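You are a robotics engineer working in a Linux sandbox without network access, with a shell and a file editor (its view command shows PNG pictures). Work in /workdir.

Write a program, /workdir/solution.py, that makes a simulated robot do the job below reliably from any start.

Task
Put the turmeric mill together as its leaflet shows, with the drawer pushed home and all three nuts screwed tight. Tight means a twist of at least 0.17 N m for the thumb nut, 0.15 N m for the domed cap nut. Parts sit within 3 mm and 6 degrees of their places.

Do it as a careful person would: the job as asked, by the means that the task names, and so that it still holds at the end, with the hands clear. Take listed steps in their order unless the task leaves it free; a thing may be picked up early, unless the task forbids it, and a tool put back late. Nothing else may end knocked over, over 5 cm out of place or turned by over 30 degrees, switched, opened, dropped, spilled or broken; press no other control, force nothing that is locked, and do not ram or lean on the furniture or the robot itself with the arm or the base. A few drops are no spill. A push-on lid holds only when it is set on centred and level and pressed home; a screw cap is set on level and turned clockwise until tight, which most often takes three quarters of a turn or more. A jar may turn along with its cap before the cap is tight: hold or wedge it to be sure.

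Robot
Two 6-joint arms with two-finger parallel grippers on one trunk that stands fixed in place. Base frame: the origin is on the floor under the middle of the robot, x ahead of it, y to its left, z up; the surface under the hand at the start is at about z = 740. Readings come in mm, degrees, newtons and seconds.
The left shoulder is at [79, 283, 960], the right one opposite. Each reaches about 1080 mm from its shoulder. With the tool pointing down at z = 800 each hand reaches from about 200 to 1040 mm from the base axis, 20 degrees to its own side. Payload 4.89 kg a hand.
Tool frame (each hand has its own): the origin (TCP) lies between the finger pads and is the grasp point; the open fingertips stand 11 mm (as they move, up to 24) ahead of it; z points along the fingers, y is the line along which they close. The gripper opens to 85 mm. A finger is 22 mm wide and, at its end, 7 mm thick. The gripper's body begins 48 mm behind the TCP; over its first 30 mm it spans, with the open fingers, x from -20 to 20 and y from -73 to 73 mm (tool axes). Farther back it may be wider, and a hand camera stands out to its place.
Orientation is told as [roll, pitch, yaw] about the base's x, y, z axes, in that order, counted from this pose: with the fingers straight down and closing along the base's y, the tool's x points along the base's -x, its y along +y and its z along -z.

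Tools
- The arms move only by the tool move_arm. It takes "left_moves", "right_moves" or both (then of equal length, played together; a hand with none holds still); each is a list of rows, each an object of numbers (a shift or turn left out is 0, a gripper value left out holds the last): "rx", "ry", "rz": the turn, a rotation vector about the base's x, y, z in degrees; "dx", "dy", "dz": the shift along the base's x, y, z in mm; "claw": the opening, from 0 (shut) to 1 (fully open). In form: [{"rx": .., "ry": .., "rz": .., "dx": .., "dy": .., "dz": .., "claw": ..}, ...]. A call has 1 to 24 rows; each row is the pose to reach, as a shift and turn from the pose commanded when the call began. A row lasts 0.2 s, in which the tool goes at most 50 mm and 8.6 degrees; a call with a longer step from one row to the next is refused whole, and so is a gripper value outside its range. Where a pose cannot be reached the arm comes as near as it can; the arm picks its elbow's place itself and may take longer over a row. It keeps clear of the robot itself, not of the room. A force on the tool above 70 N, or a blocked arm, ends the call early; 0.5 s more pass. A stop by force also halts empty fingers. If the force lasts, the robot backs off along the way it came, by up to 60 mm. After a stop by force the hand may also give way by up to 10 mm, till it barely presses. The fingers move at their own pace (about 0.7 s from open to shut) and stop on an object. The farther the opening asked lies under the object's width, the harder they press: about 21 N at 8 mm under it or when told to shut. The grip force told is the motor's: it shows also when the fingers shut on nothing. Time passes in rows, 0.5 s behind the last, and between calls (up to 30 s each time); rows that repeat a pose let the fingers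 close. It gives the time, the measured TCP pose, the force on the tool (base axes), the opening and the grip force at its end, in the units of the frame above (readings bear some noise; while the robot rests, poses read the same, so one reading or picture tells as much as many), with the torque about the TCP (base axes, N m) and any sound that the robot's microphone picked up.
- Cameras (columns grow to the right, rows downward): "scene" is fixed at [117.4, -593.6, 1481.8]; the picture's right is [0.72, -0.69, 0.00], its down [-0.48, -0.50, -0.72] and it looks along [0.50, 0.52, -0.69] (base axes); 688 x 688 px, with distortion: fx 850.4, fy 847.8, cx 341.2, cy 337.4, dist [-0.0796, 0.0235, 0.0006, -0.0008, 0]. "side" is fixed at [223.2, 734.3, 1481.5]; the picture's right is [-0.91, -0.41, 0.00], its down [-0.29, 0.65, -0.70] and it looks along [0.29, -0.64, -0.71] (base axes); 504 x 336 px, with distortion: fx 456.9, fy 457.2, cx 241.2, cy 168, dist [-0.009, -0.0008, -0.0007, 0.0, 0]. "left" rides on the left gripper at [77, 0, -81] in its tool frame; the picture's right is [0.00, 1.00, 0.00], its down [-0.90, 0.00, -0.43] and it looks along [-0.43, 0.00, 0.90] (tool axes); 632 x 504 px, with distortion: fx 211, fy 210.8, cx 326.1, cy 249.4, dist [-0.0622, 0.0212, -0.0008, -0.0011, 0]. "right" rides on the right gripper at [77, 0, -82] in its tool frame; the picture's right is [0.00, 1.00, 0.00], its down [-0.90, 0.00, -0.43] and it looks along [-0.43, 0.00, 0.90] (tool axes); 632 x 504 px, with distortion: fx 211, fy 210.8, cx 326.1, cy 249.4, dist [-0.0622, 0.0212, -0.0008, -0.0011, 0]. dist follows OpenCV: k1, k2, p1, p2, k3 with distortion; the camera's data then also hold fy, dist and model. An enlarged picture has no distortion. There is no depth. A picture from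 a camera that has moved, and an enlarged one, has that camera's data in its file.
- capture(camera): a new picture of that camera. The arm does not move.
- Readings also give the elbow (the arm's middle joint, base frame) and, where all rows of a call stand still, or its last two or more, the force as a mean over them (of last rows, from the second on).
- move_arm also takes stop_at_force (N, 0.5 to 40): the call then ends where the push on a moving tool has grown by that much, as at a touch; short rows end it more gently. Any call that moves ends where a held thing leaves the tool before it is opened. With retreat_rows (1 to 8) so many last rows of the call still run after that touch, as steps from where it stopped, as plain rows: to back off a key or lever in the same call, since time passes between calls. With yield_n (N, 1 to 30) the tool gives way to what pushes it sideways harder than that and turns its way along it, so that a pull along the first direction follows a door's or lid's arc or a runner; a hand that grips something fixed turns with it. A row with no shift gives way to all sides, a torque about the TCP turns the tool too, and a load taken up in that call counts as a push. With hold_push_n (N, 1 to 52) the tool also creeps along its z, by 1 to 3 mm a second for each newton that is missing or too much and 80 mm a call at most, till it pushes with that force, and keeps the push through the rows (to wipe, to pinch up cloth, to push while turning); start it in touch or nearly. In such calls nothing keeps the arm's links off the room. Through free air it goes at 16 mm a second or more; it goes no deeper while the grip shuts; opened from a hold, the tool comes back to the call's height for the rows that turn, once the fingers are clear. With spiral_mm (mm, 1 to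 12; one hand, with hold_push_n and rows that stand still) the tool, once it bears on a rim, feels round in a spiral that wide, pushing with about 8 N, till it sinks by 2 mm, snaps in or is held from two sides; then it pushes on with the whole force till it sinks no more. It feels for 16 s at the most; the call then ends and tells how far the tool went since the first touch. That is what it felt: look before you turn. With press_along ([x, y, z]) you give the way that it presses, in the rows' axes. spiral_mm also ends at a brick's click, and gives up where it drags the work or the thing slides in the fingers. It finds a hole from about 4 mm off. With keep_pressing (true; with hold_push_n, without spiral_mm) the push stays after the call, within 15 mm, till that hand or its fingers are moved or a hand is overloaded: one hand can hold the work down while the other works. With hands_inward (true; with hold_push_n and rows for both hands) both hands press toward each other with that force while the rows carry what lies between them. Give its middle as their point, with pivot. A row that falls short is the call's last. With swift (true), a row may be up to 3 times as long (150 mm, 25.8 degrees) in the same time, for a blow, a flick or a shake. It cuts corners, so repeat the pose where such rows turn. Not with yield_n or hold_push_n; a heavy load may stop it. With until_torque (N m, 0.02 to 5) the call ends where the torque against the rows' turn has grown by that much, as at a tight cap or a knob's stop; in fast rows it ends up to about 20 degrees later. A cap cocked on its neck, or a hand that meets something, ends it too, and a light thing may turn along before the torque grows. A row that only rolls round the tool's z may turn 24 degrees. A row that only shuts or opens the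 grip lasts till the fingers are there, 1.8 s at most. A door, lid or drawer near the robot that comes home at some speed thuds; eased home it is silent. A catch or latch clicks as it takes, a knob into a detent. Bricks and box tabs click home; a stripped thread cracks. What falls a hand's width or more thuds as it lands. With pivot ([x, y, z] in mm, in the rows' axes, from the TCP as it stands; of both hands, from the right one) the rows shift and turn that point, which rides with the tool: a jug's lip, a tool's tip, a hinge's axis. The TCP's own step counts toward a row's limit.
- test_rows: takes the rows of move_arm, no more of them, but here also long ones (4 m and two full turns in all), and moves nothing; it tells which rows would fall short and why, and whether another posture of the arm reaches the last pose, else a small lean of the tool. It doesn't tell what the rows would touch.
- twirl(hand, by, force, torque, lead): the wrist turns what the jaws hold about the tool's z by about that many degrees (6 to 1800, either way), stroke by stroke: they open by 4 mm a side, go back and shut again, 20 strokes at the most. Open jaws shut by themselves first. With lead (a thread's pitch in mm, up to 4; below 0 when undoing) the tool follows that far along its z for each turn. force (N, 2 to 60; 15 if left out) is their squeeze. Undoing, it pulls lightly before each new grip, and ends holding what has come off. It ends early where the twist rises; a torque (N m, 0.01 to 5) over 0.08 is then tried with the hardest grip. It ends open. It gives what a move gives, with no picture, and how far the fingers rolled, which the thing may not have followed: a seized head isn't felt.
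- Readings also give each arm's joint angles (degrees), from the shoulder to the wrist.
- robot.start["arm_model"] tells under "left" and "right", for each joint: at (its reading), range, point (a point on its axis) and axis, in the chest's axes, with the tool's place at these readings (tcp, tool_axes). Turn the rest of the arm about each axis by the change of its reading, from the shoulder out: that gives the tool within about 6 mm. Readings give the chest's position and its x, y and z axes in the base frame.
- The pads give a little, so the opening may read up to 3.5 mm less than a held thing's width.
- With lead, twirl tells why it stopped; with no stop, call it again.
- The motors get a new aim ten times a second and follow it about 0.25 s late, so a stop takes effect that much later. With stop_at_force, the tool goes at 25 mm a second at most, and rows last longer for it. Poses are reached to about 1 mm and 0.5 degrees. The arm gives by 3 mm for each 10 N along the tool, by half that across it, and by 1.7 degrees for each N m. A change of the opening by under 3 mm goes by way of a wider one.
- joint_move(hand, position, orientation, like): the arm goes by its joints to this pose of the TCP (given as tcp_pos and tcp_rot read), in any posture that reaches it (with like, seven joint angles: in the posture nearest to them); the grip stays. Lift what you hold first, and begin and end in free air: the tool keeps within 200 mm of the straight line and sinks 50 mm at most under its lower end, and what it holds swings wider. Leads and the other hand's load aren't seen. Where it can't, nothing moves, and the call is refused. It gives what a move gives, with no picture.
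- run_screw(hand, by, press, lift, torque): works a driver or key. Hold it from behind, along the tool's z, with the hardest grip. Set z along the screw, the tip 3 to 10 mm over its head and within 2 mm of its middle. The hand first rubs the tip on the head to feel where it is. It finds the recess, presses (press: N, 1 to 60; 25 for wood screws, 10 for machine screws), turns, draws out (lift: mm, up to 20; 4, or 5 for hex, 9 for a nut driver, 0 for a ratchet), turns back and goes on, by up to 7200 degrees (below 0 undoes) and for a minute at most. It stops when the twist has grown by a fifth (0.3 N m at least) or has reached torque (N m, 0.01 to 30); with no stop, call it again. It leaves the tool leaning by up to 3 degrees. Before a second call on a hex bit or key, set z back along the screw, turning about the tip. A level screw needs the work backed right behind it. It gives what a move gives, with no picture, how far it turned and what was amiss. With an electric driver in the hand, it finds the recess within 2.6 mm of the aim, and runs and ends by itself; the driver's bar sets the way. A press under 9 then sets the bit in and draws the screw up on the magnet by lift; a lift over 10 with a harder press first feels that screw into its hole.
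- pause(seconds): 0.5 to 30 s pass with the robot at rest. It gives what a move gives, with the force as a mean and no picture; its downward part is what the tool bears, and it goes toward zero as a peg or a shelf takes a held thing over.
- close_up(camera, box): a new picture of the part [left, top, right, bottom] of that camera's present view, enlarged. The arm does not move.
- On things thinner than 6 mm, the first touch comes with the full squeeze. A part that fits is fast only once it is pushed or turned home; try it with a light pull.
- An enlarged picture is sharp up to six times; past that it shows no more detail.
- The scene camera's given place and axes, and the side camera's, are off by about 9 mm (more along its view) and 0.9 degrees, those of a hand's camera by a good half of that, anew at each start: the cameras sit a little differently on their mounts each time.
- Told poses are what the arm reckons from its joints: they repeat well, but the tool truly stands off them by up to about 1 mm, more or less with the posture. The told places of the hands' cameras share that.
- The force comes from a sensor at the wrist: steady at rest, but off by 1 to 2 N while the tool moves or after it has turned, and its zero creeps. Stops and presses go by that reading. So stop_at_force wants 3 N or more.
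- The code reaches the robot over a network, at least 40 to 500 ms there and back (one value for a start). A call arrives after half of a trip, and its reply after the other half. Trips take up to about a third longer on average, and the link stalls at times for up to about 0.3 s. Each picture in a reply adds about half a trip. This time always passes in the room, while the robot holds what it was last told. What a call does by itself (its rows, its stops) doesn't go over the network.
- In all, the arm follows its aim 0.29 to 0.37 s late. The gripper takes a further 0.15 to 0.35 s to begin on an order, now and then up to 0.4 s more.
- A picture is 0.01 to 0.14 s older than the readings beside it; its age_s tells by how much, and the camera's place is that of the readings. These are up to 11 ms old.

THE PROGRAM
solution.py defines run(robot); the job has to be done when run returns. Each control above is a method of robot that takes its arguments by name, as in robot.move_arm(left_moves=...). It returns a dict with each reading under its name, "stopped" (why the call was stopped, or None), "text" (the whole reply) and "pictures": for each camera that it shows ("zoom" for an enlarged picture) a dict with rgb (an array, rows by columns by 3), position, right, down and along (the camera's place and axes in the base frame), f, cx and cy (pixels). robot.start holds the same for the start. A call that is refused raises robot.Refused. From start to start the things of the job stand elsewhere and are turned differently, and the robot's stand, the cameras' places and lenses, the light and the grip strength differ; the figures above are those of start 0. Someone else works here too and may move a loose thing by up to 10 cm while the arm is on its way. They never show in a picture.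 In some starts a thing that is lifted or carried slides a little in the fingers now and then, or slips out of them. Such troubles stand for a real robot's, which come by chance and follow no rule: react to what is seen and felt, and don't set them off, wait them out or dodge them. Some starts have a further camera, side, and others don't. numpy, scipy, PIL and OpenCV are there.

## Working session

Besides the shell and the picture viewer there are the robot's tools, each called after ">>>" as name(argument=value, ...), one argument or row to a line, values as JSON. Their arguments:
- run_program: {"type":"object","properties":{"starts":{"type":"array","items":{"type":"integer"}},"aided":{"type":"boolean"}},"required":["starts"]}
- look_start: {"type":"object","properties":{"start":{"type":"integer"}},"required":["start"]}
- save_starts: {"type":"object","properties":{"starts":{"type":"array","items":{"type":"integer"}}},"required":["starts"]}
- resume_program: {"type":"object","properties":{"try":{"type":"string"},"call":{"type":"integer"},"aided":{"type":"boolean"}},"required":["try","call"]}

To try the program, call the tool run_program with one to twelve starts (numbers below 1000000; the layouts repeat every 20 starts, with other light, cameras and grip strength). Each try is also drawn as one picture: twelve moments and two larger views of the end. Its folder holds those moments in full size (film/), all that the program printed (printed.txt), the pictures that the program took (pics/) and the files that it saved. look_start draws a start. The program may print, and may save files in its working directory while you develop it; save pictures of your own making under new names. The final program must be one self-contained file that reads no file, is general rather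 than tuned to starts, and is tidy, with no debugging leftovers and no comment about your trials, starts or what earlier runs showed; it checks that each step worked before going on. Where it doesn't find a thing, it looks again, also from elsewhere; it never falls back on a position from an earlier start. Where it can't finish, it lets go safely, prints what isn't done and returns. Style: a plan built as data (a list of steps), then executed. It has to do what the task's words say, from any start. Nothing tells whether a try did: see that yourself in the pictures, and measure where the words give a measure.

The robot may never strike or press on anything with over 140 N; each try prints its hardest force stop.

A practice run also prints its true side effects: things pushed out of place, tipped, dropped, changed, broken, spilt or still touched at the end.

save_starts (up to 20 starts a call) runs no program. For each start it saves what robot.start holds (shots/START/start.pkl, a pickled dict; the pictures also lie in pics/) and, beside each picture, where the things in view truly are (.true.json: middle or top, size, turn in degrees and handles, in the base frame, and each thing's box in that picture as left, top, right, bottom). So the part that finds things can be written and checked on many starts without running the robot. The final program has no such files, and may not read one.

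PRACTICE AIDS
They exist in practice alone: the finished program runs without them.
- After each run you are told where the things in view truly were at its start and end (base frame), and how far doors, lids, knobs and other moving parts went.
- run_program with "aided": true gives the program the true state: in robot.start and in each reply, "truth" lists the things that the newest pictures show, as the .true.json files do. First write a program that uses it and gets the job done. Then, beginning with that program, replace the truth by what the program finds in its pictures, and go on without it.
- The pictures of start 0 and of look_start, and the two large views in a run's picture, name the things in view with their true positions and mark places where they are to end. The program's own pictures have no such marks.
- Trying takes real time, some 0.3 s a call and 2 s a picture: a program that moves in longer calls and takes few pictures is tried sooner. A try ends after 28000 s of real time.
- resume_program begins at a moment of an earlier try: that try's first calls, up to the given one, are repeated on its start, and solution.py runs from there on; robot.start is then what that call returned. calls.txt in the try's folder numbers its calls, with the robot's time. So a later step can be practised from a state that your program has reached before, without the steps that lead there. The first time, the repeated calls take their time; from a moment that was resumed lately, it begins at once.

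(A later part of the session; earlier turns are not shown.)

```bash
cd /workdir/my; cat src/60_job.py src/70_plan.py
```

```text
# ---------------------------------------------------------------- putting the mill together

@dataclass(frozen=True)
class Seat:
    """Where a part goes, in the box's frame."""
    shape: Shape
    height: float          # of its foot, when it has gone in
    entry: float           # the height that its foot has to clear on the way there
    force: float = 4.0
    spot: tuple = (0.0, 0.0)
    yaws: tuple = tuple(range(0, 360, 15))
    twists: tuple = (0.0,)    # small turns to try if it doesn't go in
    blind: bool = False    # whether the part, in the hand, hides the box from the camera


@dataclass(frozen=True)
class Thread:
    """How a nut is run down."""
    seat: Seat
    height: float          # of its foot, when it is tight
    torque: float          # the least that counts as tight, N m
    stroke: float          # the turn that there is room for
    step: float            # the turn that adds a little to the twist, once the nut is down
    press: float = 0.0     # how far the hand bears down in a stroke, which keeps a loose shaft from turning along


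DRAWER_FLOOR, DRAWER_LIFT = 12.0, 17.0
DRAWER_START, DRAWER_IN, DRAWER_HOME = -136.0, -62.0, -31.0
KNOB_REACH = 56.0 + 11.0      # from the drawer's middle to the TCP of shut fingers on its knob
COLLAR_FOOT = 149.0
NUT_OPENING = 33.0
SEATED_TORQUE, GOAL_TORQUE, TORQUE_NOISE = 0.09, 0.25, 0.02
MOST_TURNS = 20
HEX_CREEP = 6.0               # how far the shaft turns in the crank's play while the nut is run down
SEARCH_OFFSETS = [np.zeros(3)] + [radius * heading(angle) for radius, count in ((1.1, 6), (2.2, 8))
                                  for angle in np.arange(count) * 360 / count]


class Job(Bench):
    """The steps of the leaflet."""

    def __init__(self, robot):
        super().__init__(robot)
        self.seated = {}

    def sight(self, arm, blind=False):
        """Measures the held part and the box from over the box."""
        pose = replace(arm.aim, place=arm.read('tcp_pos'))
        part, held = arm.hold.part, arm.hold.part_at(pose)
        view = arm.look_at(np.vstack([self.box.world(BOX.edges)[:, :3], held.world(held.shape.solid)]))
        seen = measure(view, held, view.unhidden(), 2.4, pose.yaw)
        if seen.clarity < 0.35 or gap(seen.place, held.place) > min(1.6 + 0.5 * part.slides, 2.6):
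            part.slides += 1
            raise Trouble(f'the {part.shape.name} has slid in the fingers')
        arm.hold = replace(Hold.of(seen, pose), part=part, pitch=arm.hold.pitch)
        if not (blind or self.track_box(arm, view, [held])):
            self.look_at_box(arm, arm.aim.yaw)

    def seat_pose(self, arm, hold, seat):
        """The hand's pose, nearest to its present yaw, with the part in its seat; None if there is none in reach."""
        place = self.box.point(*seat.spot, seat.height)
        poses = [arm.unwound(hold.pose_for(place, self.box.yaw + yaw)) for yaw in seat.yaws]
        poses = [pose for pose in poses
                 if arm.reaches(pose) and arm.reaches(pose.shifted((seat.entry + 10 - seat.height) * UP))]
        return min(poses, key=lambda pose: abs(pose.yaw - arm.aim.yaw), default=None)

    def can_seat(self, seat):
        def use(arm, hold):
            pose = self.seat_pose(arm, hold, seat)
            return IMPOSSIBLE if pose is None else min(arm.posture(pose)[0], 120) / 40
        return use

    def insert(self, arm, seat, yaw):
        """Lowers the held part into its seat, with the hand at about this yaw, and feels round if it lands high."""
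        turn = yaw + arm.hold.turn - self.box.yaw

        def pose(height, offset=np.zeros(3), twist=0.0):
            place = self.box.point(*seat.spot, height) + offset
            return arm.unwound(arm.hold.pose_for(place, self.box.yaw + turn + twist))

        self.travel(arm, pose(seat.entry + 10))
        self.sight(arm, seat.blind)
        self.travel(arm, pose(seat.entry + 10))
        if seat.entry > seat.height + 50 and not arm.move(pose(seat.entry - 10), step=CAREFUL, feel=seat.force):
            arm.move(pose(seat.height + 20), step=GENTLE, feel=seat.force)
        tries = [(SEARCH_OFFSETS[0], twist) for twist in seat.twists]
        tries += [(offset, seat.twists[k % len(seat.twists)]) for k, offset in enumerate(SEARCH_OFFSETS[1:])]
        foot = None
        for offset, twist in tries:
            if foot is not None:
                arm.move(arm.aim.shifted(3 * UP), pose(foot + 3, offset, twist), step=GENTLE)
            step = CAREFUL if foot is None else CAREFUL / 2
            arm.move(pose(seat.height - 2.5, offset, twist), step=step, feel=seat.force)
            foot = arm.hold.part_at(arm.measured()).place[2] - arm.table
            if foot < seat.height + 2.5:
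                arm.hold.part.fitted, self.seated[seat] = True, arm.hold.part
                return
        raise Trouble(f'the {seat.shape.name} did not go in')

    def sits(self, arm, part, height):
        """Lifts the hand off a fitted part, and tells whether the part is seen where it should be."""
        part.place[2] = arm.table + height
        for lift in (55, 30):
            arm.move(arm.aim.shifted(lift * UP))
            view = arm.look_at(part.world(np.vstack([part.shape.solid, part.shape.surround])))
            seen = measure(view, part, view.unhidden(), 2.4)
            if seen.clarity > 0.4 and gap(seen.place, part.place) < 2.5:
                part.place = seen.place
                return True
        return False

    def unfit(self, part):
        part.fitted = False
        self.seated = {seat: other for seat, other in self.seated.items() if other is not part}

    def leave(self, arm, height):
        """Lets go of a part in its seat. If it then doesn't sit right, the hand takes it again."""
        pose, hold = arm.aim, arm.hold
        if self.sits(arm, self.let_go(arm), height):
            return
        self.unfit(hold.part)
        arm.move(pose, step=GENTLE, feel=4)
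        if abs(arm.shut() - hold.part.shape.grip.width) < 4:
            arm.hold = hold
        else:
            hold.part.lose(pose.place)
        raise Trouble(f'the {hold.part.shape.name} does not sit right')

    def fit(self, seat):
        """Fetches a part, lowers it into its seat and checks that it sits there."""
        parts, use = self.loose(seat.shape), self.can_seat(seat)
        if seat.blind:
            self.find_lost()
            grasp = self.best_grasp(parts[0], use)
            self.look_at_box(grasp.arm if grasp else self.arms[0], 0)
        arm = self.fetch(parts, use)
        self.insert(arm, seat, self.seat_pose(arm, arm.hold, seat).yaw)
        self.leave(arm, seat.height)

    # The drawer

    def drawer_path(self, turn):
        """Points that the drawer and the hand pass on their way in, with the hand turned so from the drawer."""
        points = []
        for y in np.linspace(DRAWER_START, DRAWER_IN, 8):
            drawer = Part(DRAWER, self.box.point(0, y, DRAWER_LIFT), self.box.yaw)
            pose = Pose(drawer.point(*DRAWER.grip.spot), drawer.yaw + turn)
            points += [moved(hand_points(FULL_OPEN), pose.tool, pose.place),
                       drawer.world(DRAWER.solid * [1, 1, 0] - DRAWER_LIFT * UP)]
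        return np.vstack(points)

    def clear_way(self):
        """Moves aside what lies before the drawer's opening."""
        path = np.vstack([self.drawer_path(turn) for turn in DRAWER.grip.turns])
        self.keep_free = path[path[:, 2] < TABLE + 60]
        self.find_lost()
        for part in self.loose():
            if part.shape is not DRAWER and clearance(path, part.world(part.shape.solid)) < 8:
                self.set_down(self.fetch([part], any_use))

    def insert_drawer(self):
        """Carries the drawer by its front and slides it in as far as the fingers can follow."""
        def pose(hold, y, z):
            return hold.pose_for(self.box.point(0, y, z), self.box.yaw)

        def use(arm, hold):
            if all(arm.reaches(pose(hold, y, z)) for y, z in ((0, 120), (DRAWER_START, 120), (DRAWER_START, 0))):
                return min(rooms[round(-hold.turn) % 360], GOOD_ROOM)
            return IMPOSSIBLE

        self.clear_way()
        rooms = {turn: clearance(self.drawer_path(turn), self.clutter) for turn in DRAWER.grip.turns}
        arm = self.fetch(self.loose(DRAWER), use)
        self.travel(arm, pose(arm.hold, 0, 120))
        self.sight(arm)
        self.travel(arm, pose(arm.hold, DRAWER_START, 70))
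        if arm.move(arm.unwound(pose(arm.hold, DRAWER_START, DRAWER_LIFT)), step=GENTLE, feel=5):
            raise Trouble('something lies before the box')
        start = arm.aim
        if arm.move(arm.unwound(pose(arm.hold, DRAWER_IN, DRAWER_LIFT)), step=4, feel=5):
            arm.move(start, step=GENTLE)
            raise Trouble('the drawer caught on the box')
        arm.move(arm.unwound(pose(arm.hold, DRAWER_IN, DRAWER_FLOOR - 1)), step=1.5, feel=3)
        self.let_go(arm).fitted, self.keep_free = True, np.zeros((0, 3))
        arm.move(arm.aim.shifted(LOOK_HEIGHT * UP))

    def push_drawer(self):
        """Pushes on the knob with shut fingers, and checks by where they stopped that the drawer is home."""
        def pose(y, z, turn):
            return Pose(self.box.point(0, y - KNOB_REACH, z), self.box.yaw + turn)

        drawer = next(part for part in self.parts if part.shape is DRAWER)
        options = [(arm, turn) for arm in self.arms for turn in DRAWER.grip.turns
                   if arm.reaches(pose(DRAWER_IN - 15, 110, turn))]
        arm, turn = min(options, key=lambda option: (option[0].parked, abs(wrap(
            self.box.yaw + option[1] - option[0].aim.yaw))))
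        self.travel(arm, pose(DRAWER_IN - 15, 110, turn), 0)
        start = arm.unwound(pose(DRAWER_IN - 15, 48, turn))
        if arm.move(start, step=GENTLE, feel=5):
            raise Trouble('something lies before the drawer')
        arm.move(arm.unwound(pose(DRAWER_HOME + 4, 48, turn)), step=3, feel=6)
        stop = arm.read('tcp_pos')
        arm.move(start)
        self.look_at_box(arm, arm.aim.yaw)
        depth = self.box.local(stop)[1] + KNOB_REACH
        drawer.place = self.box.point(0, min(depth, DRAWER_HOME), DRAWER_FLOOR)
        if depth < DRAWER_HOME - 2.5:
            raise Trouble(f'the drawer stands {DRAWER_HOME - depth:.0f} mm out')

    # The nuts

    def stroke(self, arm, thread):
        """The hand's pose on a tight nut at the start of a stroke, and how far it can turn from there."""
        place = self.box.point(*thread.seat.spot, thread.height + thread.seat.shape.grip.spot[2] - 1 + thread.press / 2)
        inward = bearing(self.box.place - place) if any(thread.seat.spot) else arm.posture(Pose(place, 0))[1]
        pose = arm.unwound(Pose(place, inward))
        twist = arm.posture(pose)[2]
        before, after = (min(thread.stroke / 2, WRIST_TWIST - 1 - way * twist) for way in (1, -1))
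        return replace(pose, yaw=pose.yaw + before), before + after

    def can_screw(self, thread):
        def use(arm, hold):
            pose, stroke = self.stroke(arm, thread)
            return stroke / 10 if stroke > 45 and arm.reaches(pose.shifted(30 * UP)) else IMPOSSIBLE
        return use

    def reach_nut(self, thread, back=0.0):
        """Sets open fingers round the nut on its thread, this far past the start of a stroke. Gives the arm."""
        use = self.can_screw(thread)
        arm = max((arm for arm in self.arms if not arm.busy), key=lambda arm: use(arm, None) - arm.parked)
        nut = self.seated[thread.seat]
        if arm.parked:
            self.look_at_box(arm, 0)
        pose = self.stroke(arm, thread)[0]
        pose = Pose(at_height(nut.place, pose.place[2]), pose.yaw - back)
        self.travel(arm, pose.shifted(50 * UP), NUT_OPENING)
        if arm.move(pose, step=GENTLE, feel=5):
            raise Trouble(f'the fingers did not get round the {nut.shape.name}')
        return arm

    def tighten(self, thread):
        """Puts a nut on and runs it down stroke by stroke, till the wrist feels the twist that counts as tight."""
        if thread.seat in self.seated:
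            arm = self.reach_nut(thread)
        else:
            arm = self.fetch(self.loose(thread.seat.shape), self.can_screw(thread))
            self.insert(arm, thread.seat, self.stroke(arm, thread)[0].yaw)
            arm.hold.part.place = arm.hold.part_at(arm.aim).place
        nut, (start, stroke) = self.seated[thread.seat], self.stroke(arm, thread)
        start = replace(start, place=at_height(nut.place, start.place[2]))
        end = Pose(start.place - thread.press * UP, start.yaw - stroke)
        arm.roll(end.at(arm.aim.place[2] - thread.press), 0 if arm.hold else NUT_OPENING)
        arm.open(NUT_OPENING)
        drift = arm.twist(3)    # the sensor's zero drifts as the wrist turns
        arm.roll(start, NUT_OPENING)
        drift -= arm.twist(3)
        for _ in range(int(MOST_TURNS * 360 / stroke)):
            down = arm.roll(end, 0, torque=SEATED_TORQUE + max(drift, 0))
            if abs(arm.opening - nut.shape.grip.width) > 2.5:
                raise Trouble(f'the {nut.shape.name} is not between the fingers')
            arm.roll(start, NUT_OPENING)
            if down:
                if self.wrench(arm, thread, end, drift) > thread.torque + TORQUE_NOISE:
                    break
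                arm.roll(start, NUT_OPENING)
        else:
            raise Trouble(f'the {nut.shape.name} did not come tight')
        if not self.sits(arm, nut, thread.height):
            raise Trouble(f'the {nut.shape.name} is not all the way down')

    @staticmethod
    def wrench(arm, thread, end, drift):
        """Turns a nut on in small steps, till it is well tight or the fingers slip. Gives the greatest twist."""
        start, zero, twists = arm.aim, arm.twist(3), [0.0]
        for turned in np.arange(thread.step, start.yaw - end.yaw, thread.step):
            arm.roll(replace(end, yaw=start.yaw - turned), 0)
            zero += drift * thread.step / (start.yaw - end.yaw)
            twists.append(arm.twist() - zero)
            slipped = max(twists) > max(thread.torque + TORQUE_NOISE, twists[-1] + 0.07)
            if max(twists) > GOAL_TORQUE or slipped or (turned > 45 and max(twists) < 0.05):
                break
        arm.open(NUT_OPENING)
        return float(max(twists - np.linspace(0, arm.twist(3) - zero, len(twists))))

    # The crank

    def knob_pose(self, crank):
        """The pose in which a hand holds the crank's knob from the side."""
        pose = Pose(crank.point(KNOB_X, 0, KNOB.grip.spot[2]), crank.yaw + 180, 60)
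        return pose.shifted(-14 * pose.tool[:, 2])

    def turn_shaft(self, arm):
        """Turns the shaft till its hexagon about suits a crank that points to a side. Gives the angle that is left."""
        for _ in range(5):
            collar = Part(COLLAR, at_height(self.box.place, arm.table + COLLAR_FOOT))
            pose = arm.unwound(Pose(collar.place + 80 * UP, arm.posture(Pose(collar.place, 0))[1]))
            self.travel(arm, pose, NUT_OPENING)
            hexagon = find_hexagon(arm.look_at(collar.world(COLLAR.solid)), collar)
            if hexagon is None:
                self.look_at_box(arm, pose.yaw)
                continue
            miss = wrap(hexagon.yaw - HEX_CREEP - 90, 60)
            if abs(miss) < 8:
                return miss
            pose = replace(pose, place=hexagon.place + 37 * UP)
            if arm.move(pose, step=GENTLE, feel=5) or not 3 < arm.shut() < 8:
                raise Trouble('the fingers did not get round the top of the shaft')
            arm.roll(replace(pose, yaw=pose.yaw - miss), 0, 8)
            arm.open(NUT_OPENING)
        raise Trouble('the shaft is not turned to suit the crank')

    def fit_crank(self, seat, thread):
        """Sets the crank on the shaft. It would tip by itself, so the other hand holds its knob till the nut is on."""
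        def toward_helper(arm, miss=0.0):
            return replace(seat, yaws=(miss - 90 * arm.side - self.box.yaw,))

        def crank_use(worker):
            knob = self.knob_pose(Part(CRANK, self.box.point(0, 0, seat.height), -90 * worker.side))

            def use(arm, hold):
                if arm is not worker or abs(wrap(hold.turn)) > 90 or not self.other(arm).reaches(knob):
                    return IMPOSSIBLE
                return self.can_seat(toward_helper(arm))(arm, hold) + self.can_screw(thread)(arm, hold)
            return use

        def nut_use(worker):
            def use(arm, hold):
                own_side = arm.side * (hold.part.place[1] - self.box.place[1]) > -30
                return 0.0 if arm is worker and own_side else IMPOSSIBLE
            return use

        def fitness(arm):
            able = crank_use(arm)(arm, Hold(crank, -np.array(CRANK.grip.spot), 0, 0))
            return able + 30 * self.handy(crank, crank_use(arm)) + 20 * self.handy(nut, nut_use(arm))

        self.find_lost()
        (crank,), (nut,) = self.loose(CRANK), self.loose(CAP_NUT)
        if nut.shape.tilt:
            self.set_down(self.fetch([nut], any_use))
        arm = max(self.arms, key=fitness)
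        if not self.handy(nut, nut_use(arm)):
            self.set_down(self.fetch([nut], any_use), nut_use(arm))
        miss = self.turn_shaft(arm)
        self.fetch([crank], crank_use(arm))
        self.insert(arm, seat, self.seat_pose(arm, arm.hold, toward_helper(arm, miss)).yaw)
        self.hand_over(arm)

    def hand_over(self, arm):
        """The other hand takes the crank's knob from the side, and then this one lets go."""
        helper, crank, held = self.other(arm), arm.hold.part, arm.hold.part_at(arm.measured())
        pose = helper.unwound(self.knob_pose(held))
        arm.busy = True
        try:
            self.travel(helper, pose.shifted(-120 * pose.tool[:, 2]), KNOB.grip.opening)
        finally:
            arm.busy, helper.busy = False, True
        try:
            helper.move(pose.shifted(-50 * pose.tool[:, 2]))
            if helper.move(pose, step=GENTLE, feel=6) or abs(helper.shut() - KNOB.grip.width) > 3:
                raise Trouble('the other hand did not get hold of the knob')
            self.leave(arm, held.place[2] - arm.table)
        except Trouble:
            self.release_knob()
            raise
        if gap(crank.place, self.box.place) > 2:    # the shaft has been pulled aslant
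            shift = at_height(self.box.place - crank.place, 0)
            helper.move(helper.aim.shifted(shift), step=CAREFUL, feel=6)
            crank.place += shift

    def fasten_crank(self, seat, thread):
        """Screws the cap nut on. If the one free hand can't get it, the crank comes off again to free the other."""
        if seat not in self.seated:
            self.fit_crank(seat, thread)
        try:
            self.tighten(thread)
        except Missing:
            self.take_crank_off(self.seated[seat])
            raise

    def take_crank_off(self, crank):
        """The free hand takes the crank back from the one that holds its knob, and sets it down."""
        arm = min(self.arms, key=lambda arm: arm.busy)
        if arm.hold:
            self.set_down(arm)
        pose = arm.unwound(Pose(crank.point(*CRANK.grip.spot), crank.yaw))
        self.travel(arm, pose.shifted(55 * UP), CRANK.grip.opening)
        if arm.move(pose, step=GENTLE, feel=5) or abs(arm.shut() - CRANK.grip.width) > 3:
            raise Trouble('the fingers did not get round the crank')
        self.unfit(crank)
        arm.hold = Hold.of(crank, pose)
        self.release_knob()
        self.set_down(arm)

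    def release_knob(self):
        for arm in self.arms:
            if arm.busy:
                arm.open(KNOB.grip.opening)
                arm.move(arm.aim.shifted(-120 * arm.aim.tool[:, 2]))
                arm.busy = False
                self.park(arm)

    def measure_crank(self, arm, crank):
        """Looks down on the fitted crank and notes which way it points."""
        above = self.box.point(0, 0, 290)
        poses = [arm.unwound(Pose(above, crank.yaw + turn)) for turn in (90, -90, 120, -120, 180, 0)]
        pose = min([pose for pose in poses if arm.reaches(pose)][:2], key=lambda pose: abs(pose.yaw - arm.aim.yaw))
        self.travel(arm, pose, FULL_OPEN)
        view = arm.look_at(crank.world(disc(CRANK.radius, 20, step=30)))
        mask, hub = view.unhidden(), crank.place[:2]
        guess = next(peaks(view, CRANK_ARM, hub - 2, hub + 2, 1.0, mask, crank.place[2], 1), crank)
        seen = measure(view, Part(CRANK_ARM, crank.place, guess.yaw), mask, 1.8)
        if seen.score < 0.3 or gap(seen.place, crank.place) > 4:
            raise Trouble('the crank does not sit right')
        crank.yaw = seen.yaw

    def point_crank(self, seat, thread):
        """Swings the crank, which turns freely with the shaft and the tight nut, to where the leaflet shows it."""
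        self.release_knob()
        crank, arm = self.seated[seat], min(self.arms, key=lambda arm: arm.parked)
        for _ in range(6):
            self.measure_crank(arm, crank)
            miss = wrap(crank.yaw - self.box.yaw)
            if abs(miss) < 1.5:
                return
            stroke = self.stroke(arm, thread)[1]
            swing = float(np.clip(miss, -stroke, stroke))
            arm = self.reach_nut(thread, (stroke - swing) / 2)
            arm.roll(replace(arm.aim, yaw=arm.aim.yaw - swing), 0, max(abs(swing) / 20, 4.0))
            arm.open(NUT_OPENING)
            crank.yaw -= swing
        raise Trouble('the crank does not point the right way')

    # After trouble, and at the end

    def recover(self):
        """Puts down what a hand has in it and lifts the hands off the work, but for one that holds the knob."""
        for arm in self.arms:
            if arm.hold:
                self.unfit(arm.hold.part)
                self.set_down(arm)
            elif not (arm.busy or arm.parked):
                arm.open(min(arm.opening + 10, FULL_OPEN))
                arm.move(arm.aim.at(max(arm.aim.place[2], TABLE + 240)))

    def clear_hands(self):
        self.recover()
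        self.release_knob()
        for arm in self.arms:
            if not arm.parked:
                self.park(arm)


# ---------------------------------------------------------------- the plan

NEAR_STUD = Thread(Seat(THUMB_NUT, 88, 94, 4, (-56, -56)), 82, 0.17, 90, 4)
FAR_STUD = Thread(Seat(THUMB_NUT, 88, 94, 4, (56, 56)), 82, 0.17, 90, 4)
SHAFT_END = Thread(Seat(CAP_NUT, 179, 186, 4), 173, 0.15, 216, 9, press=4)
SHAFT_HEX = Seat(CRANK, 163, 186, 3)

PLAN = [
    ('find the box', Job.find_box),
    ('calibrate the cameras', Job.calibrate_cameras),
    ('find the front of the box', Job.find_front),
    ('find the parts', Job.find_parts),
    ('slide the drawer in', Job.insert_drawer),
    ('push the drawer home', Job.push_drawer),
    ('set the ring burr in', Job.fit, Seat(RING, 60, 78)),
    ('stand the burr shaft in it', Job.fit, Seat(SHAFT, 60, 90)),
    ('set the hopper on its studs', Job.fit, Seat(HOPPER, 78, 186, yaws=(45, 225), twists=(0, 0.8, -0.8), blind=True)),
    ('screw the first thumb nut tight', Job.tighten, NEAR_STUD),
    ('screw the second thumb nut tight', Job.tighten, FAR_STUD),
    ('put the lid on', Job.fit, Seat(LID, 123, 186)),
    ('put the collar on', Job.fit, Seat(COLLAR, COLLAR_FOOT, 186)),
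    ('put the crank on', Job.fit_crank, SHAFT_HEX, SHAFT_END),
    ('screw the cap nut tight', Job.fasten_crank, SHAFT_HEX, SHAFT_END),
    ('point the crank as the leaflet shows', Job.point_crank, SHAFT_HEX, SHAFT_END),
]
TRIES, SEARCHES = 14, 3


def attempt(job, name, action, *arguments):
    """Does one step, backing off and trying again after trouble. Tells whether it is done."""
    troubles = []
    while len(troubles) < TRIES and sum(isinstance(trouble, Missing) for trouble in troubles) < SEARCHES:
        try:
            if troubles:
                job.recover()
            action(job, *arguments)
            return True
        except Exception as trouble:
            print(f'Could not {name}: {trouble}.')
            troubles.append(trouble)
    return False


def run(robot):
    job = Job(robot)
    done = 0
    while done < len(PLAN) and attempt(job, *PLAN[done]):
        done += 1
    attempt(job, 'take the hands clear', Job.clear_hands)
    left = [name for name, *_ in PLAN[done:]]
    print(f'Not done: {"; ".join(left)}.' if left else 'The mill is put together.')
```

```bash
cd /workdir/my; cat src/10_head.py src/40_arm.py
```

```text
"""Puts the turmeric mill together with two arms, guided by the hands' cameras and wrist sensors.

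Lengths are in mm, angles in degrees, and heights are counted from the table top.
"""
from dataclasses import dataclass, replace
from functools import cache, cached_property
from itertools import chain, islice, pairwise

import cv2
import numpy as np
from scipy.optimize import least_squares
from scipy.spatial import cKDTree
from scipy.spatial.transform import Rotation

TABLE = 740.0
UP = np.array([0.0, 0.0, 1.0])


class Trouble(Exception):
    """A step did not work, and may be tried again."""


class Missing(Trouble):
    """A part cannot be found, or cannot be taken where it lies."""


# ---------------------------------------------------------------- geometry

def heading(angle):
    return np.array([np.cos(np.radians(angle)), np.sin(np.radians(angle)), 0.0])


def bearing(vector):
    return float(np.degrees(np.arctan2(vector[1], vector[0])))


def wrap(angle, period=360.0):
    return (angle + period / 2) % period - period / 2


def spin(angle):
    return np.column_stack([heading(angle), heading(angle + 90), UP])


def gap(a, b):
    """Distance as seen from above."""
    return float(np.hypot(a[0] - b[0], a[1] - b[1]))


def at_height(point, z):
    return np.array([point[0], point[1], z], float)


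def line(a, b, step=3.0):
    """Samples of a straight edge, each a point and a direction."""
    a, b = np.array(a, float), np.array(b, float)
    length = np.linalg.norm(b - a)
    count = max(2, round(length / step))
    share = (np.arange(count) + 0.5) / count
    return np.hstack([a + np.outer(share, b - a), np.tile((b - a) / length, (count, 1))])


def arc(radius, z, x=0.0, y=0.0, start=0.0, end=360.0, step=3.0):
    """Samples of a level round edge, each a point and a direction."""
    count = max(round((end - start) / 22.5), round(radius * np.radians(end - start) / step))
    angles = start + (end - start) * (np.arange(count) + 0.5) / count
    return np.array([[*(heading(a) * radius + [x, y, z]), *heading(a + 90)] for a in angles])


def frame(x0, x1, y0, y1, z, step=3.0):
    corners = [(x0, y0, z), (x1, y0, z), (x1, y1, z), (x0, y1, z)]
    return np.vstack([line(corners[i - 1], corners[i], step) for i in range(4)])


def slab(x0, x1, y0, y1, z, step=5.0):
    """Points that cover a level rectangle."""
    xs, ys = (np.linspace(a, b, int(np.ceil((b - a) / step)) + 1) for a, b in ((x0, x1), (y0, y1)))
    return np.array([(x, y, z) for x in xs for y in ys], float)


def disc(radius, z, x=0.0, y=0.0, inner=0.0, step=5.0):
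    """Points that cover a level disc or ring."""
    radii = np.linspace(inner, radius, int(np.ceil((radius - inner) / step)) + 1)
    return np.vstack([arc(r, z, x, y, step=step)[:, :3] for r in radii])


def moved(samples, turn, shift):
    """Points, or edge samples, taken into another frame."""
    parts = [samples[:, :3] @ turn.T + shift]
    return np.hstack(parts + [samples[:, 3:] @ turn.T] if samples.shape[1] > 3 else parts)


# ---------------------------------------------------------------- the arms

FAST, GENTLE, CAREFUL = 45.0, 5.0, 2.0    # mm to a row
ARM_SPAN = 817.0
WRIST_TWIST = 166.0
MOST_ROWS = 24
UNDER_JOINT = disc(65, -58, step=18)


@dataclass(frozen=True)
class Pose:
    """A pose of a hand. Its camera trails the heading yaw; a positive pitch points the fingers that way."""
    place: np.ndarray
    yaw: float
    pitch: float = 0.0

    @cached_property
    def turn(self):
        return Rotation.from_euler('xyz', [0, -self.pitch, self.yaw], degrees=True)

    @cached_property
    def tool(self):
        return self.turn.as_matrix() * [-1, 1, -1]

    def shifted(self, shift):
        return replace(self, place=self.place + shift)

    def at(self, z):
        return replace(self, place=at_height(self.place, z))

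    def toward(self, goal, share):
        return Pose(self.place + (goal.place - self.place) * share, self.yaw + (goal.yaw - self.yaw) * share,
                    self.pitch + (goal.pitch - self.pitch) * share)

    def angle_to(self, goal):
        return float(np.hypot(goal.yaw - self.yaw, goal.pitch - self.pitch))

    def resembles(self, other):
        """Whether the fingers stand about the same way in both poses."""
        angle = abs(wrap(self.yaw - other.yaw, 180)) + abs(self.pitch - other.pitch)
        return gap(self.place, other.place) < 8 and angle < 15

    def steps_to(self, goal, step):
        count = int(max(np.linalg.norm(goal.place - self.place) / step, self.angle_to(goal) / 7.8)) + 1
        return [self.toward(goal, (k + 1) / count) for k in range(count)]


@dataclass
class Hold:
    """A part in the fingers: its foot from the TCP, in axes that turn with the hand, and its yaw from the hand's."""
    part: Part
    offset: np.ndarray
    turn: float
    pitch: float
    rough: bool = False

    @classmethod
    def of(cls, part, pose):
        return cls(part, (part.place - pose.place) @ spin(pose.yaw), part.yaw - pose.yaw, pose.pitch)

    def part_at(self, pose):
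        return Part(self.part.shape, pose.place + spin(pose.yaw) @ self.offset, pose.yaw + self.turn)

    def pose_for(self, place, yaw):
        """The hand's pose that gives the part this place and yaw."""
        return Pose(place - spin(yaw - self.turn) @ self.offset, yaw - self.turn, self.pitch)

    def body(self, pose):
        solid = self.part.shape.solid
        points = moved(np.vstack([solid, solid * [1, 1, 0]]), spin(self.turn), self.offset)
        return moved(points, replace(pose, pitch=pose.pitch - self.pitch).turn.as_matrix(), pose.place)

    def tipped(self):
        """The same hold on a fallen part, once the hand has leaned over to turn it toward upright."""
        shape = self.part.shape
        angle = shape.next_tilt - shape.tilt
        waist = Pose(None, 0, angle).turn.apply(self.offset + shape.round.waist_height(shape.tilt) * UP)
        foot = waist + spin(self.turn) @ at_height(shape.foot, -shape.round.waist_height(shape.next_tilt))
        return Hold(Part(fallen(shape.upright, shape.next_tilt)), foot, self.turn - shape.lean, self.pitch + angle)


class Arm:
    """One arm with its gripper and camera. Keeps track of the pose that it was last told to take."""

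    def __init__(self, robot, name, readings):
        self.robot, self.name, self.readings = robot, name, readings
        self.side = 1 if name == 'left' else -1
        self.shoulder = np.array(readings['chest position']) + robot.start['arm_model'][name]['point'][0]
        self.mount, self.table = np.zeros(6), TABLE
        self.hold, self.opening, self.parked, self.busy = None, FULL_OPEN, False, False
        self.lens = robot.start['pictures'][name]
        self.aim, self.turn = None, None
        self.adopt_pose()

    def read(self, what):
        return np.array(self.readings[f'{self.name}_{what}'], float)

    def call(self, control, **arguments):
        try:
            reply = getattr(self.robot, control)(**arguments)
        except self.robot.Refused as refusal:
            raise Trouble(f'the robot refused {control}: {refusal}') from refusal
        self.readings.update(reply)
        return reply

    def measured_turn(self):
        return Rotation.from_euler('xyz', self.read('tcp_rot'), degrees=True)

    def measured(self):
        """The pose that the arm reads, with the yaw counted through whole turns as the wrist stands."""
        _, pitch, yaw = self.read('tcp_rot')
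        joints = self.read('joint angles')
        rough = self.side * (joints[-1] - joints[0])
        return Pose(self.read('tcp_pos'), rough + wrap(yaw - rough), -pitch)

    def adopt_pose(self):
        self.aim, self.turn = self.measured(), self.measured_turn()

    def wrist(self, pose):
        """The arm's bearing in this pose, the way that its last link points, and the ends of its wrist's links."""
        last = pose.place - 242 * pose.tool[:, 2]
        reach = last - self.shoulder
        azimuth = bearing(reach) + self.side * np.degrees(np.arcsin(134 / max(np.hypot(*reach[:2]), 135)))
        across = heading(azimuth + 90)
        outward = np.cross(pose.tool[:, 2], across)
        outward /= np.linalg.norm(outward)
        return azimuth, outward, (last, last - 100 * outward, last - 100 * outward + self.side * 134 * across)

    def posture(self, pose):
        """How much stretch the arm has left in this pose, its bearing, and how far its wrist is twisted."""
        azimuth, outward, links = self.wrist(pose)
        twist = bearing(-pose.tool[:, 0] @ np.column_stack([outward, np.cross(outward, pose.tool[:, 2])]))
        return ARM_SPAN - np.linalg.norm(links[-1] - self.shoulder), azimuth, twist

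    def reaches(self, pose):
        stretch, _, twist = self.posture(pose)
        return (8 < stretch < 620 and abs(twist) < WRIST_TWIST and self.side * pose.place[1] > -240
                and self.wrist(pose)[2][-1][2] > TABLE + 110)

    def unwound(self, pose):
        """The same pose, with the yaw counted as the wrist has to take it."""
        _, azimuth, twist = self.posture(pose)
        return replace(pose, yaw=azimuth + twist + wrap(pose.yaw - azimuth - twist))

    def within_reach(self, pose):
        inward = heading(bearing(self.shoulder - pose.place))
        while self.posture(pose)[0] < 5 and gap(pose.place, self.shoulder) > 400:
            pose = pose.shifted(3 * inward)
        return pose

    def hull(self, pose, opening):
        """Points on the hand in this pose, and under the wrist if the hand leans so far that the wrist is low."""
        points = [moved(hand_points(round(opening)), pose.tool, pose.place)]
        if abs(pose.pitch) > 40:
            points += [UNDER_JOINT + joint for joint in self.wrist(pose)[2]]
        return np.vstack(points)

    def body(self, pose, opening=None):
        """Points on the hand in this pose, and on what it holds."""
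        points = self.hull(pose, self.opening if opening is None else opening)
        return points if self.hold is None else np.vstack([points, self.hold.body(pose)])

    def rows(self, poses, opening=None):
        grip = {} if opening is None else {'claw': opening / FULL_OPEN}
        steps = [np.r_[pose.place - self.aim.place, (pose.turn * self.turn.inv()).as_rotvec(degrees=True)]
                 for pose in poses]
        return [dict(zip(('dx', 'dy', 'dz', 'rx', 'ry', 'rz'), map(float, step)), **grip) for step in steps]

    def arrive(self, pose, free):
        """Notes the new aim. In free air the readings wear away what the bookkeeping has got wrong."""
        share = 0.3 if free else 0.0
        error = (self.measured_turn() * pose.turn.inv()).as_rotvec()
        miss = self.read('tcp_pos') - pose.place
        if np.linalg.norm(miss) > 12 or np.degrees(np.linalg.norm(error)) > 5:
            self.adopt_pose()
            raise Trouble(f'the {self.name} arm fell short')
        self.aim, self.turn = pose.shifted(share * miss), Rotation.from_rotvec(share * error) * pose.turn

    def halted(self, goal):
        """Notes where a stop has left the aim, which is on the way to the goal unless the hand gave way."""
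        now = self.measured()
        way = (goal.place - self.aim.place) / (np.linalg.norm(goal.place - self.aim.place) + 1e-9)
        on_way = self.aim.place + way * ((now.place - self.aim.place) @ way)
        if np.linalg.norm(now.place - on_way) < 1.2 and self.aim.angle_to(goal) < 0.7:
            self.aim = replace(self.aim, place=on_way)
        else:
            self.adopt_pose()

    def check_hold(self, since):
        if self.hold and self.read('width') < (4 if self.hold.rough else self.hold.part.shape.grip.width - 7):
            part, self.hold = self.hold.part, None
            part.lose((since + self.read('tcp_pos')) / 2)
            raise Trouble(f'the {part.shape.name} has slipped out of the fingers')

    def move(self, *goals, step=FAST, opening=None, feel=None):
        """Goes through the goals in straight lines. With feel it stops at that force, and tells whether it did."""
        poses = [self.aim]
        for goal in goals:
            poses += poses[-1].steps_to(goal, step) + [goal] * (step == FAST)
        poses = [self.within_reach(pose) for pose in poses[1:]]
        guard = {} if feel is None else {'stop_at_force': feel}
        self.parked = False
        self.opening = self.opening if opening is None else opening
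        for first in range(0, len(poses), MOST_ROWS):
            batch, since = poses[first:first + MOST_ROWS], self.aim.place
            stopped = self.call('move_arm', **{f'{self.name}_moves': self.rows(batch, opening)}, **guard)['stopped']
            if stopped:
                self.halted(batch[-1])
            else:
                self.arrive(batch[-1], free=step == FAST and first + MOST_ROWS >= len(poses))
            self.check_hold(since)
            if stopped and feel is None:
                raise Trouble(f'the {self.name} arm was stopped: {stopped}')
            if stopped:
                return True
        return False

    def open(self, opening):
        self.hold, self.opening = None, opening
        self.call('move_arm', **{f'{self.name}_moves': [{'claw': opening / FULL_OPEN}]})

    def shut(self):
        self.call('move_arm', **{f'{self.name}_moves': [{'claw': 0.0}]})
        self.opening = float(self.read('width'))
        return self.opening

    def roll(self, goal, opening, step=23.5, torque=None):
        """Sets the fingers, shifts the upright hand to the goal and turns it. Tells whether the torque stopped it."""
        angle, way = goal.yaw - self.aim.yaw, goal.place - self.aim.place
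        count, shift = int(abs(angle) / step) + 1, dict(zip(('dx', 'dy', 'dz'), map(float, way)))
        rows = [{'claw': opening / FULL_OPEN}] + [shift] * 2 * bool(np.linalg.norm(way) > 1)
        rows += [dict(shift, rz=float(angle * k / count)) for k in range(1, count + 1)]
        guard = {} if torque is None else {'until_torque': torque}
        stopped = self.call('move_arm', **{f'{self.name}_moves': rows}, **guard)['stopped']
        self.hold, self.opening = None, float(self.read('width'))
        if stopped:
            self.call('pause', seconds=0.5)
            self.adopt_pose()
            if torque is None or 'torque' not in stopped:
                raise Trouble(f'the {self.name} hand was stopped: {stopped}')
        else:
            self.aim = replace(self.aim, place=goal.place, yaw=goal.yaw)
            self.turn = Rotation.from_euler('z', angle, degrees=True) * self.turn
        return bool(stopped)

    def twist(self, readings=1):
        """The torque about the upright that the wrist feels, as the mean of so many readings."""
        twists = [self.read('ft_torque')[2]]
        while len(twists) < readings:
            self.call('pause', seconds=0.5)
            twists.append(self.read('ft_torque')[2])
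        return float(np.mean(twists))

    def view(self, window):
        picture = self.call('close_up', camera=self.name, box=[int(edge) for edge in window])['pictures']['zoom']
        return View(picture, self.read('tcp_pos'), float(self.read('width')), self.mount)

    def look_at(self, points):
        """A picture, enlarged so far that it just holds these points."""
        pose = self.measured()
        seen = (points - pose.place - pose.tool @ (CAMERA_PLACE + self.mount[:3])) @ pose.tool @ CAMERA_AXES
        size = np.array(self.lens['rgb'].shape[1::-1])
        pixels = seen[:, :2] / np.maximum(seen[:, 2:], 5) * self.lens['f'] + [self.lens['cx'], self.lens['cy']]
        low, high = np.clip(pixels.min(0) - 8, 0, size), np.clip(pixels.max(0) + 8, 0, size)
        span = size * np.clip(((high - low) / size).max(), 0.2, 0.9)
        corner = np.clip((low + high - span) / 2, 0, size - span)
        return self.view([*corner, *(corner + span)])


def move_both(goals, opening=None):
    """Moves several arms at once through free air, each straight to its goal."""
    count = max(len(arm.aim.steps_to(goal, FAST)) for arm, goal in goals.items())
    starts = {arm: arm.aim for arm in goals}
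    for first in range(0, count + 1, MOST_ROWS):
        shares = np.minimum(np.arange(first + 1, min(first + MOST_ROWS, count + 1) + 1) / count, 1)
        paths = {arm: [starts[arm].toward(goal, share) for share in shares] for arm, goal in goals.items()}
        rows = {f'{arm.name}_moves': arm.rows(path, opening) for arm, path in paths.items()}
        stopped = next(iter(goals)).call('move_arm', **rows)['stopped']
        for arm, path in paths.items():
            arm.parked, arm.opening = False, arm.opening if opening is None else opening
            if stopped:
                arm.adopt_pose()
            else:
                arm.arrive(path[-1], free=shares[-1] == 1)
        if stopped:
            raise Trouble(f'the arms were stopped: {stopped}')
```

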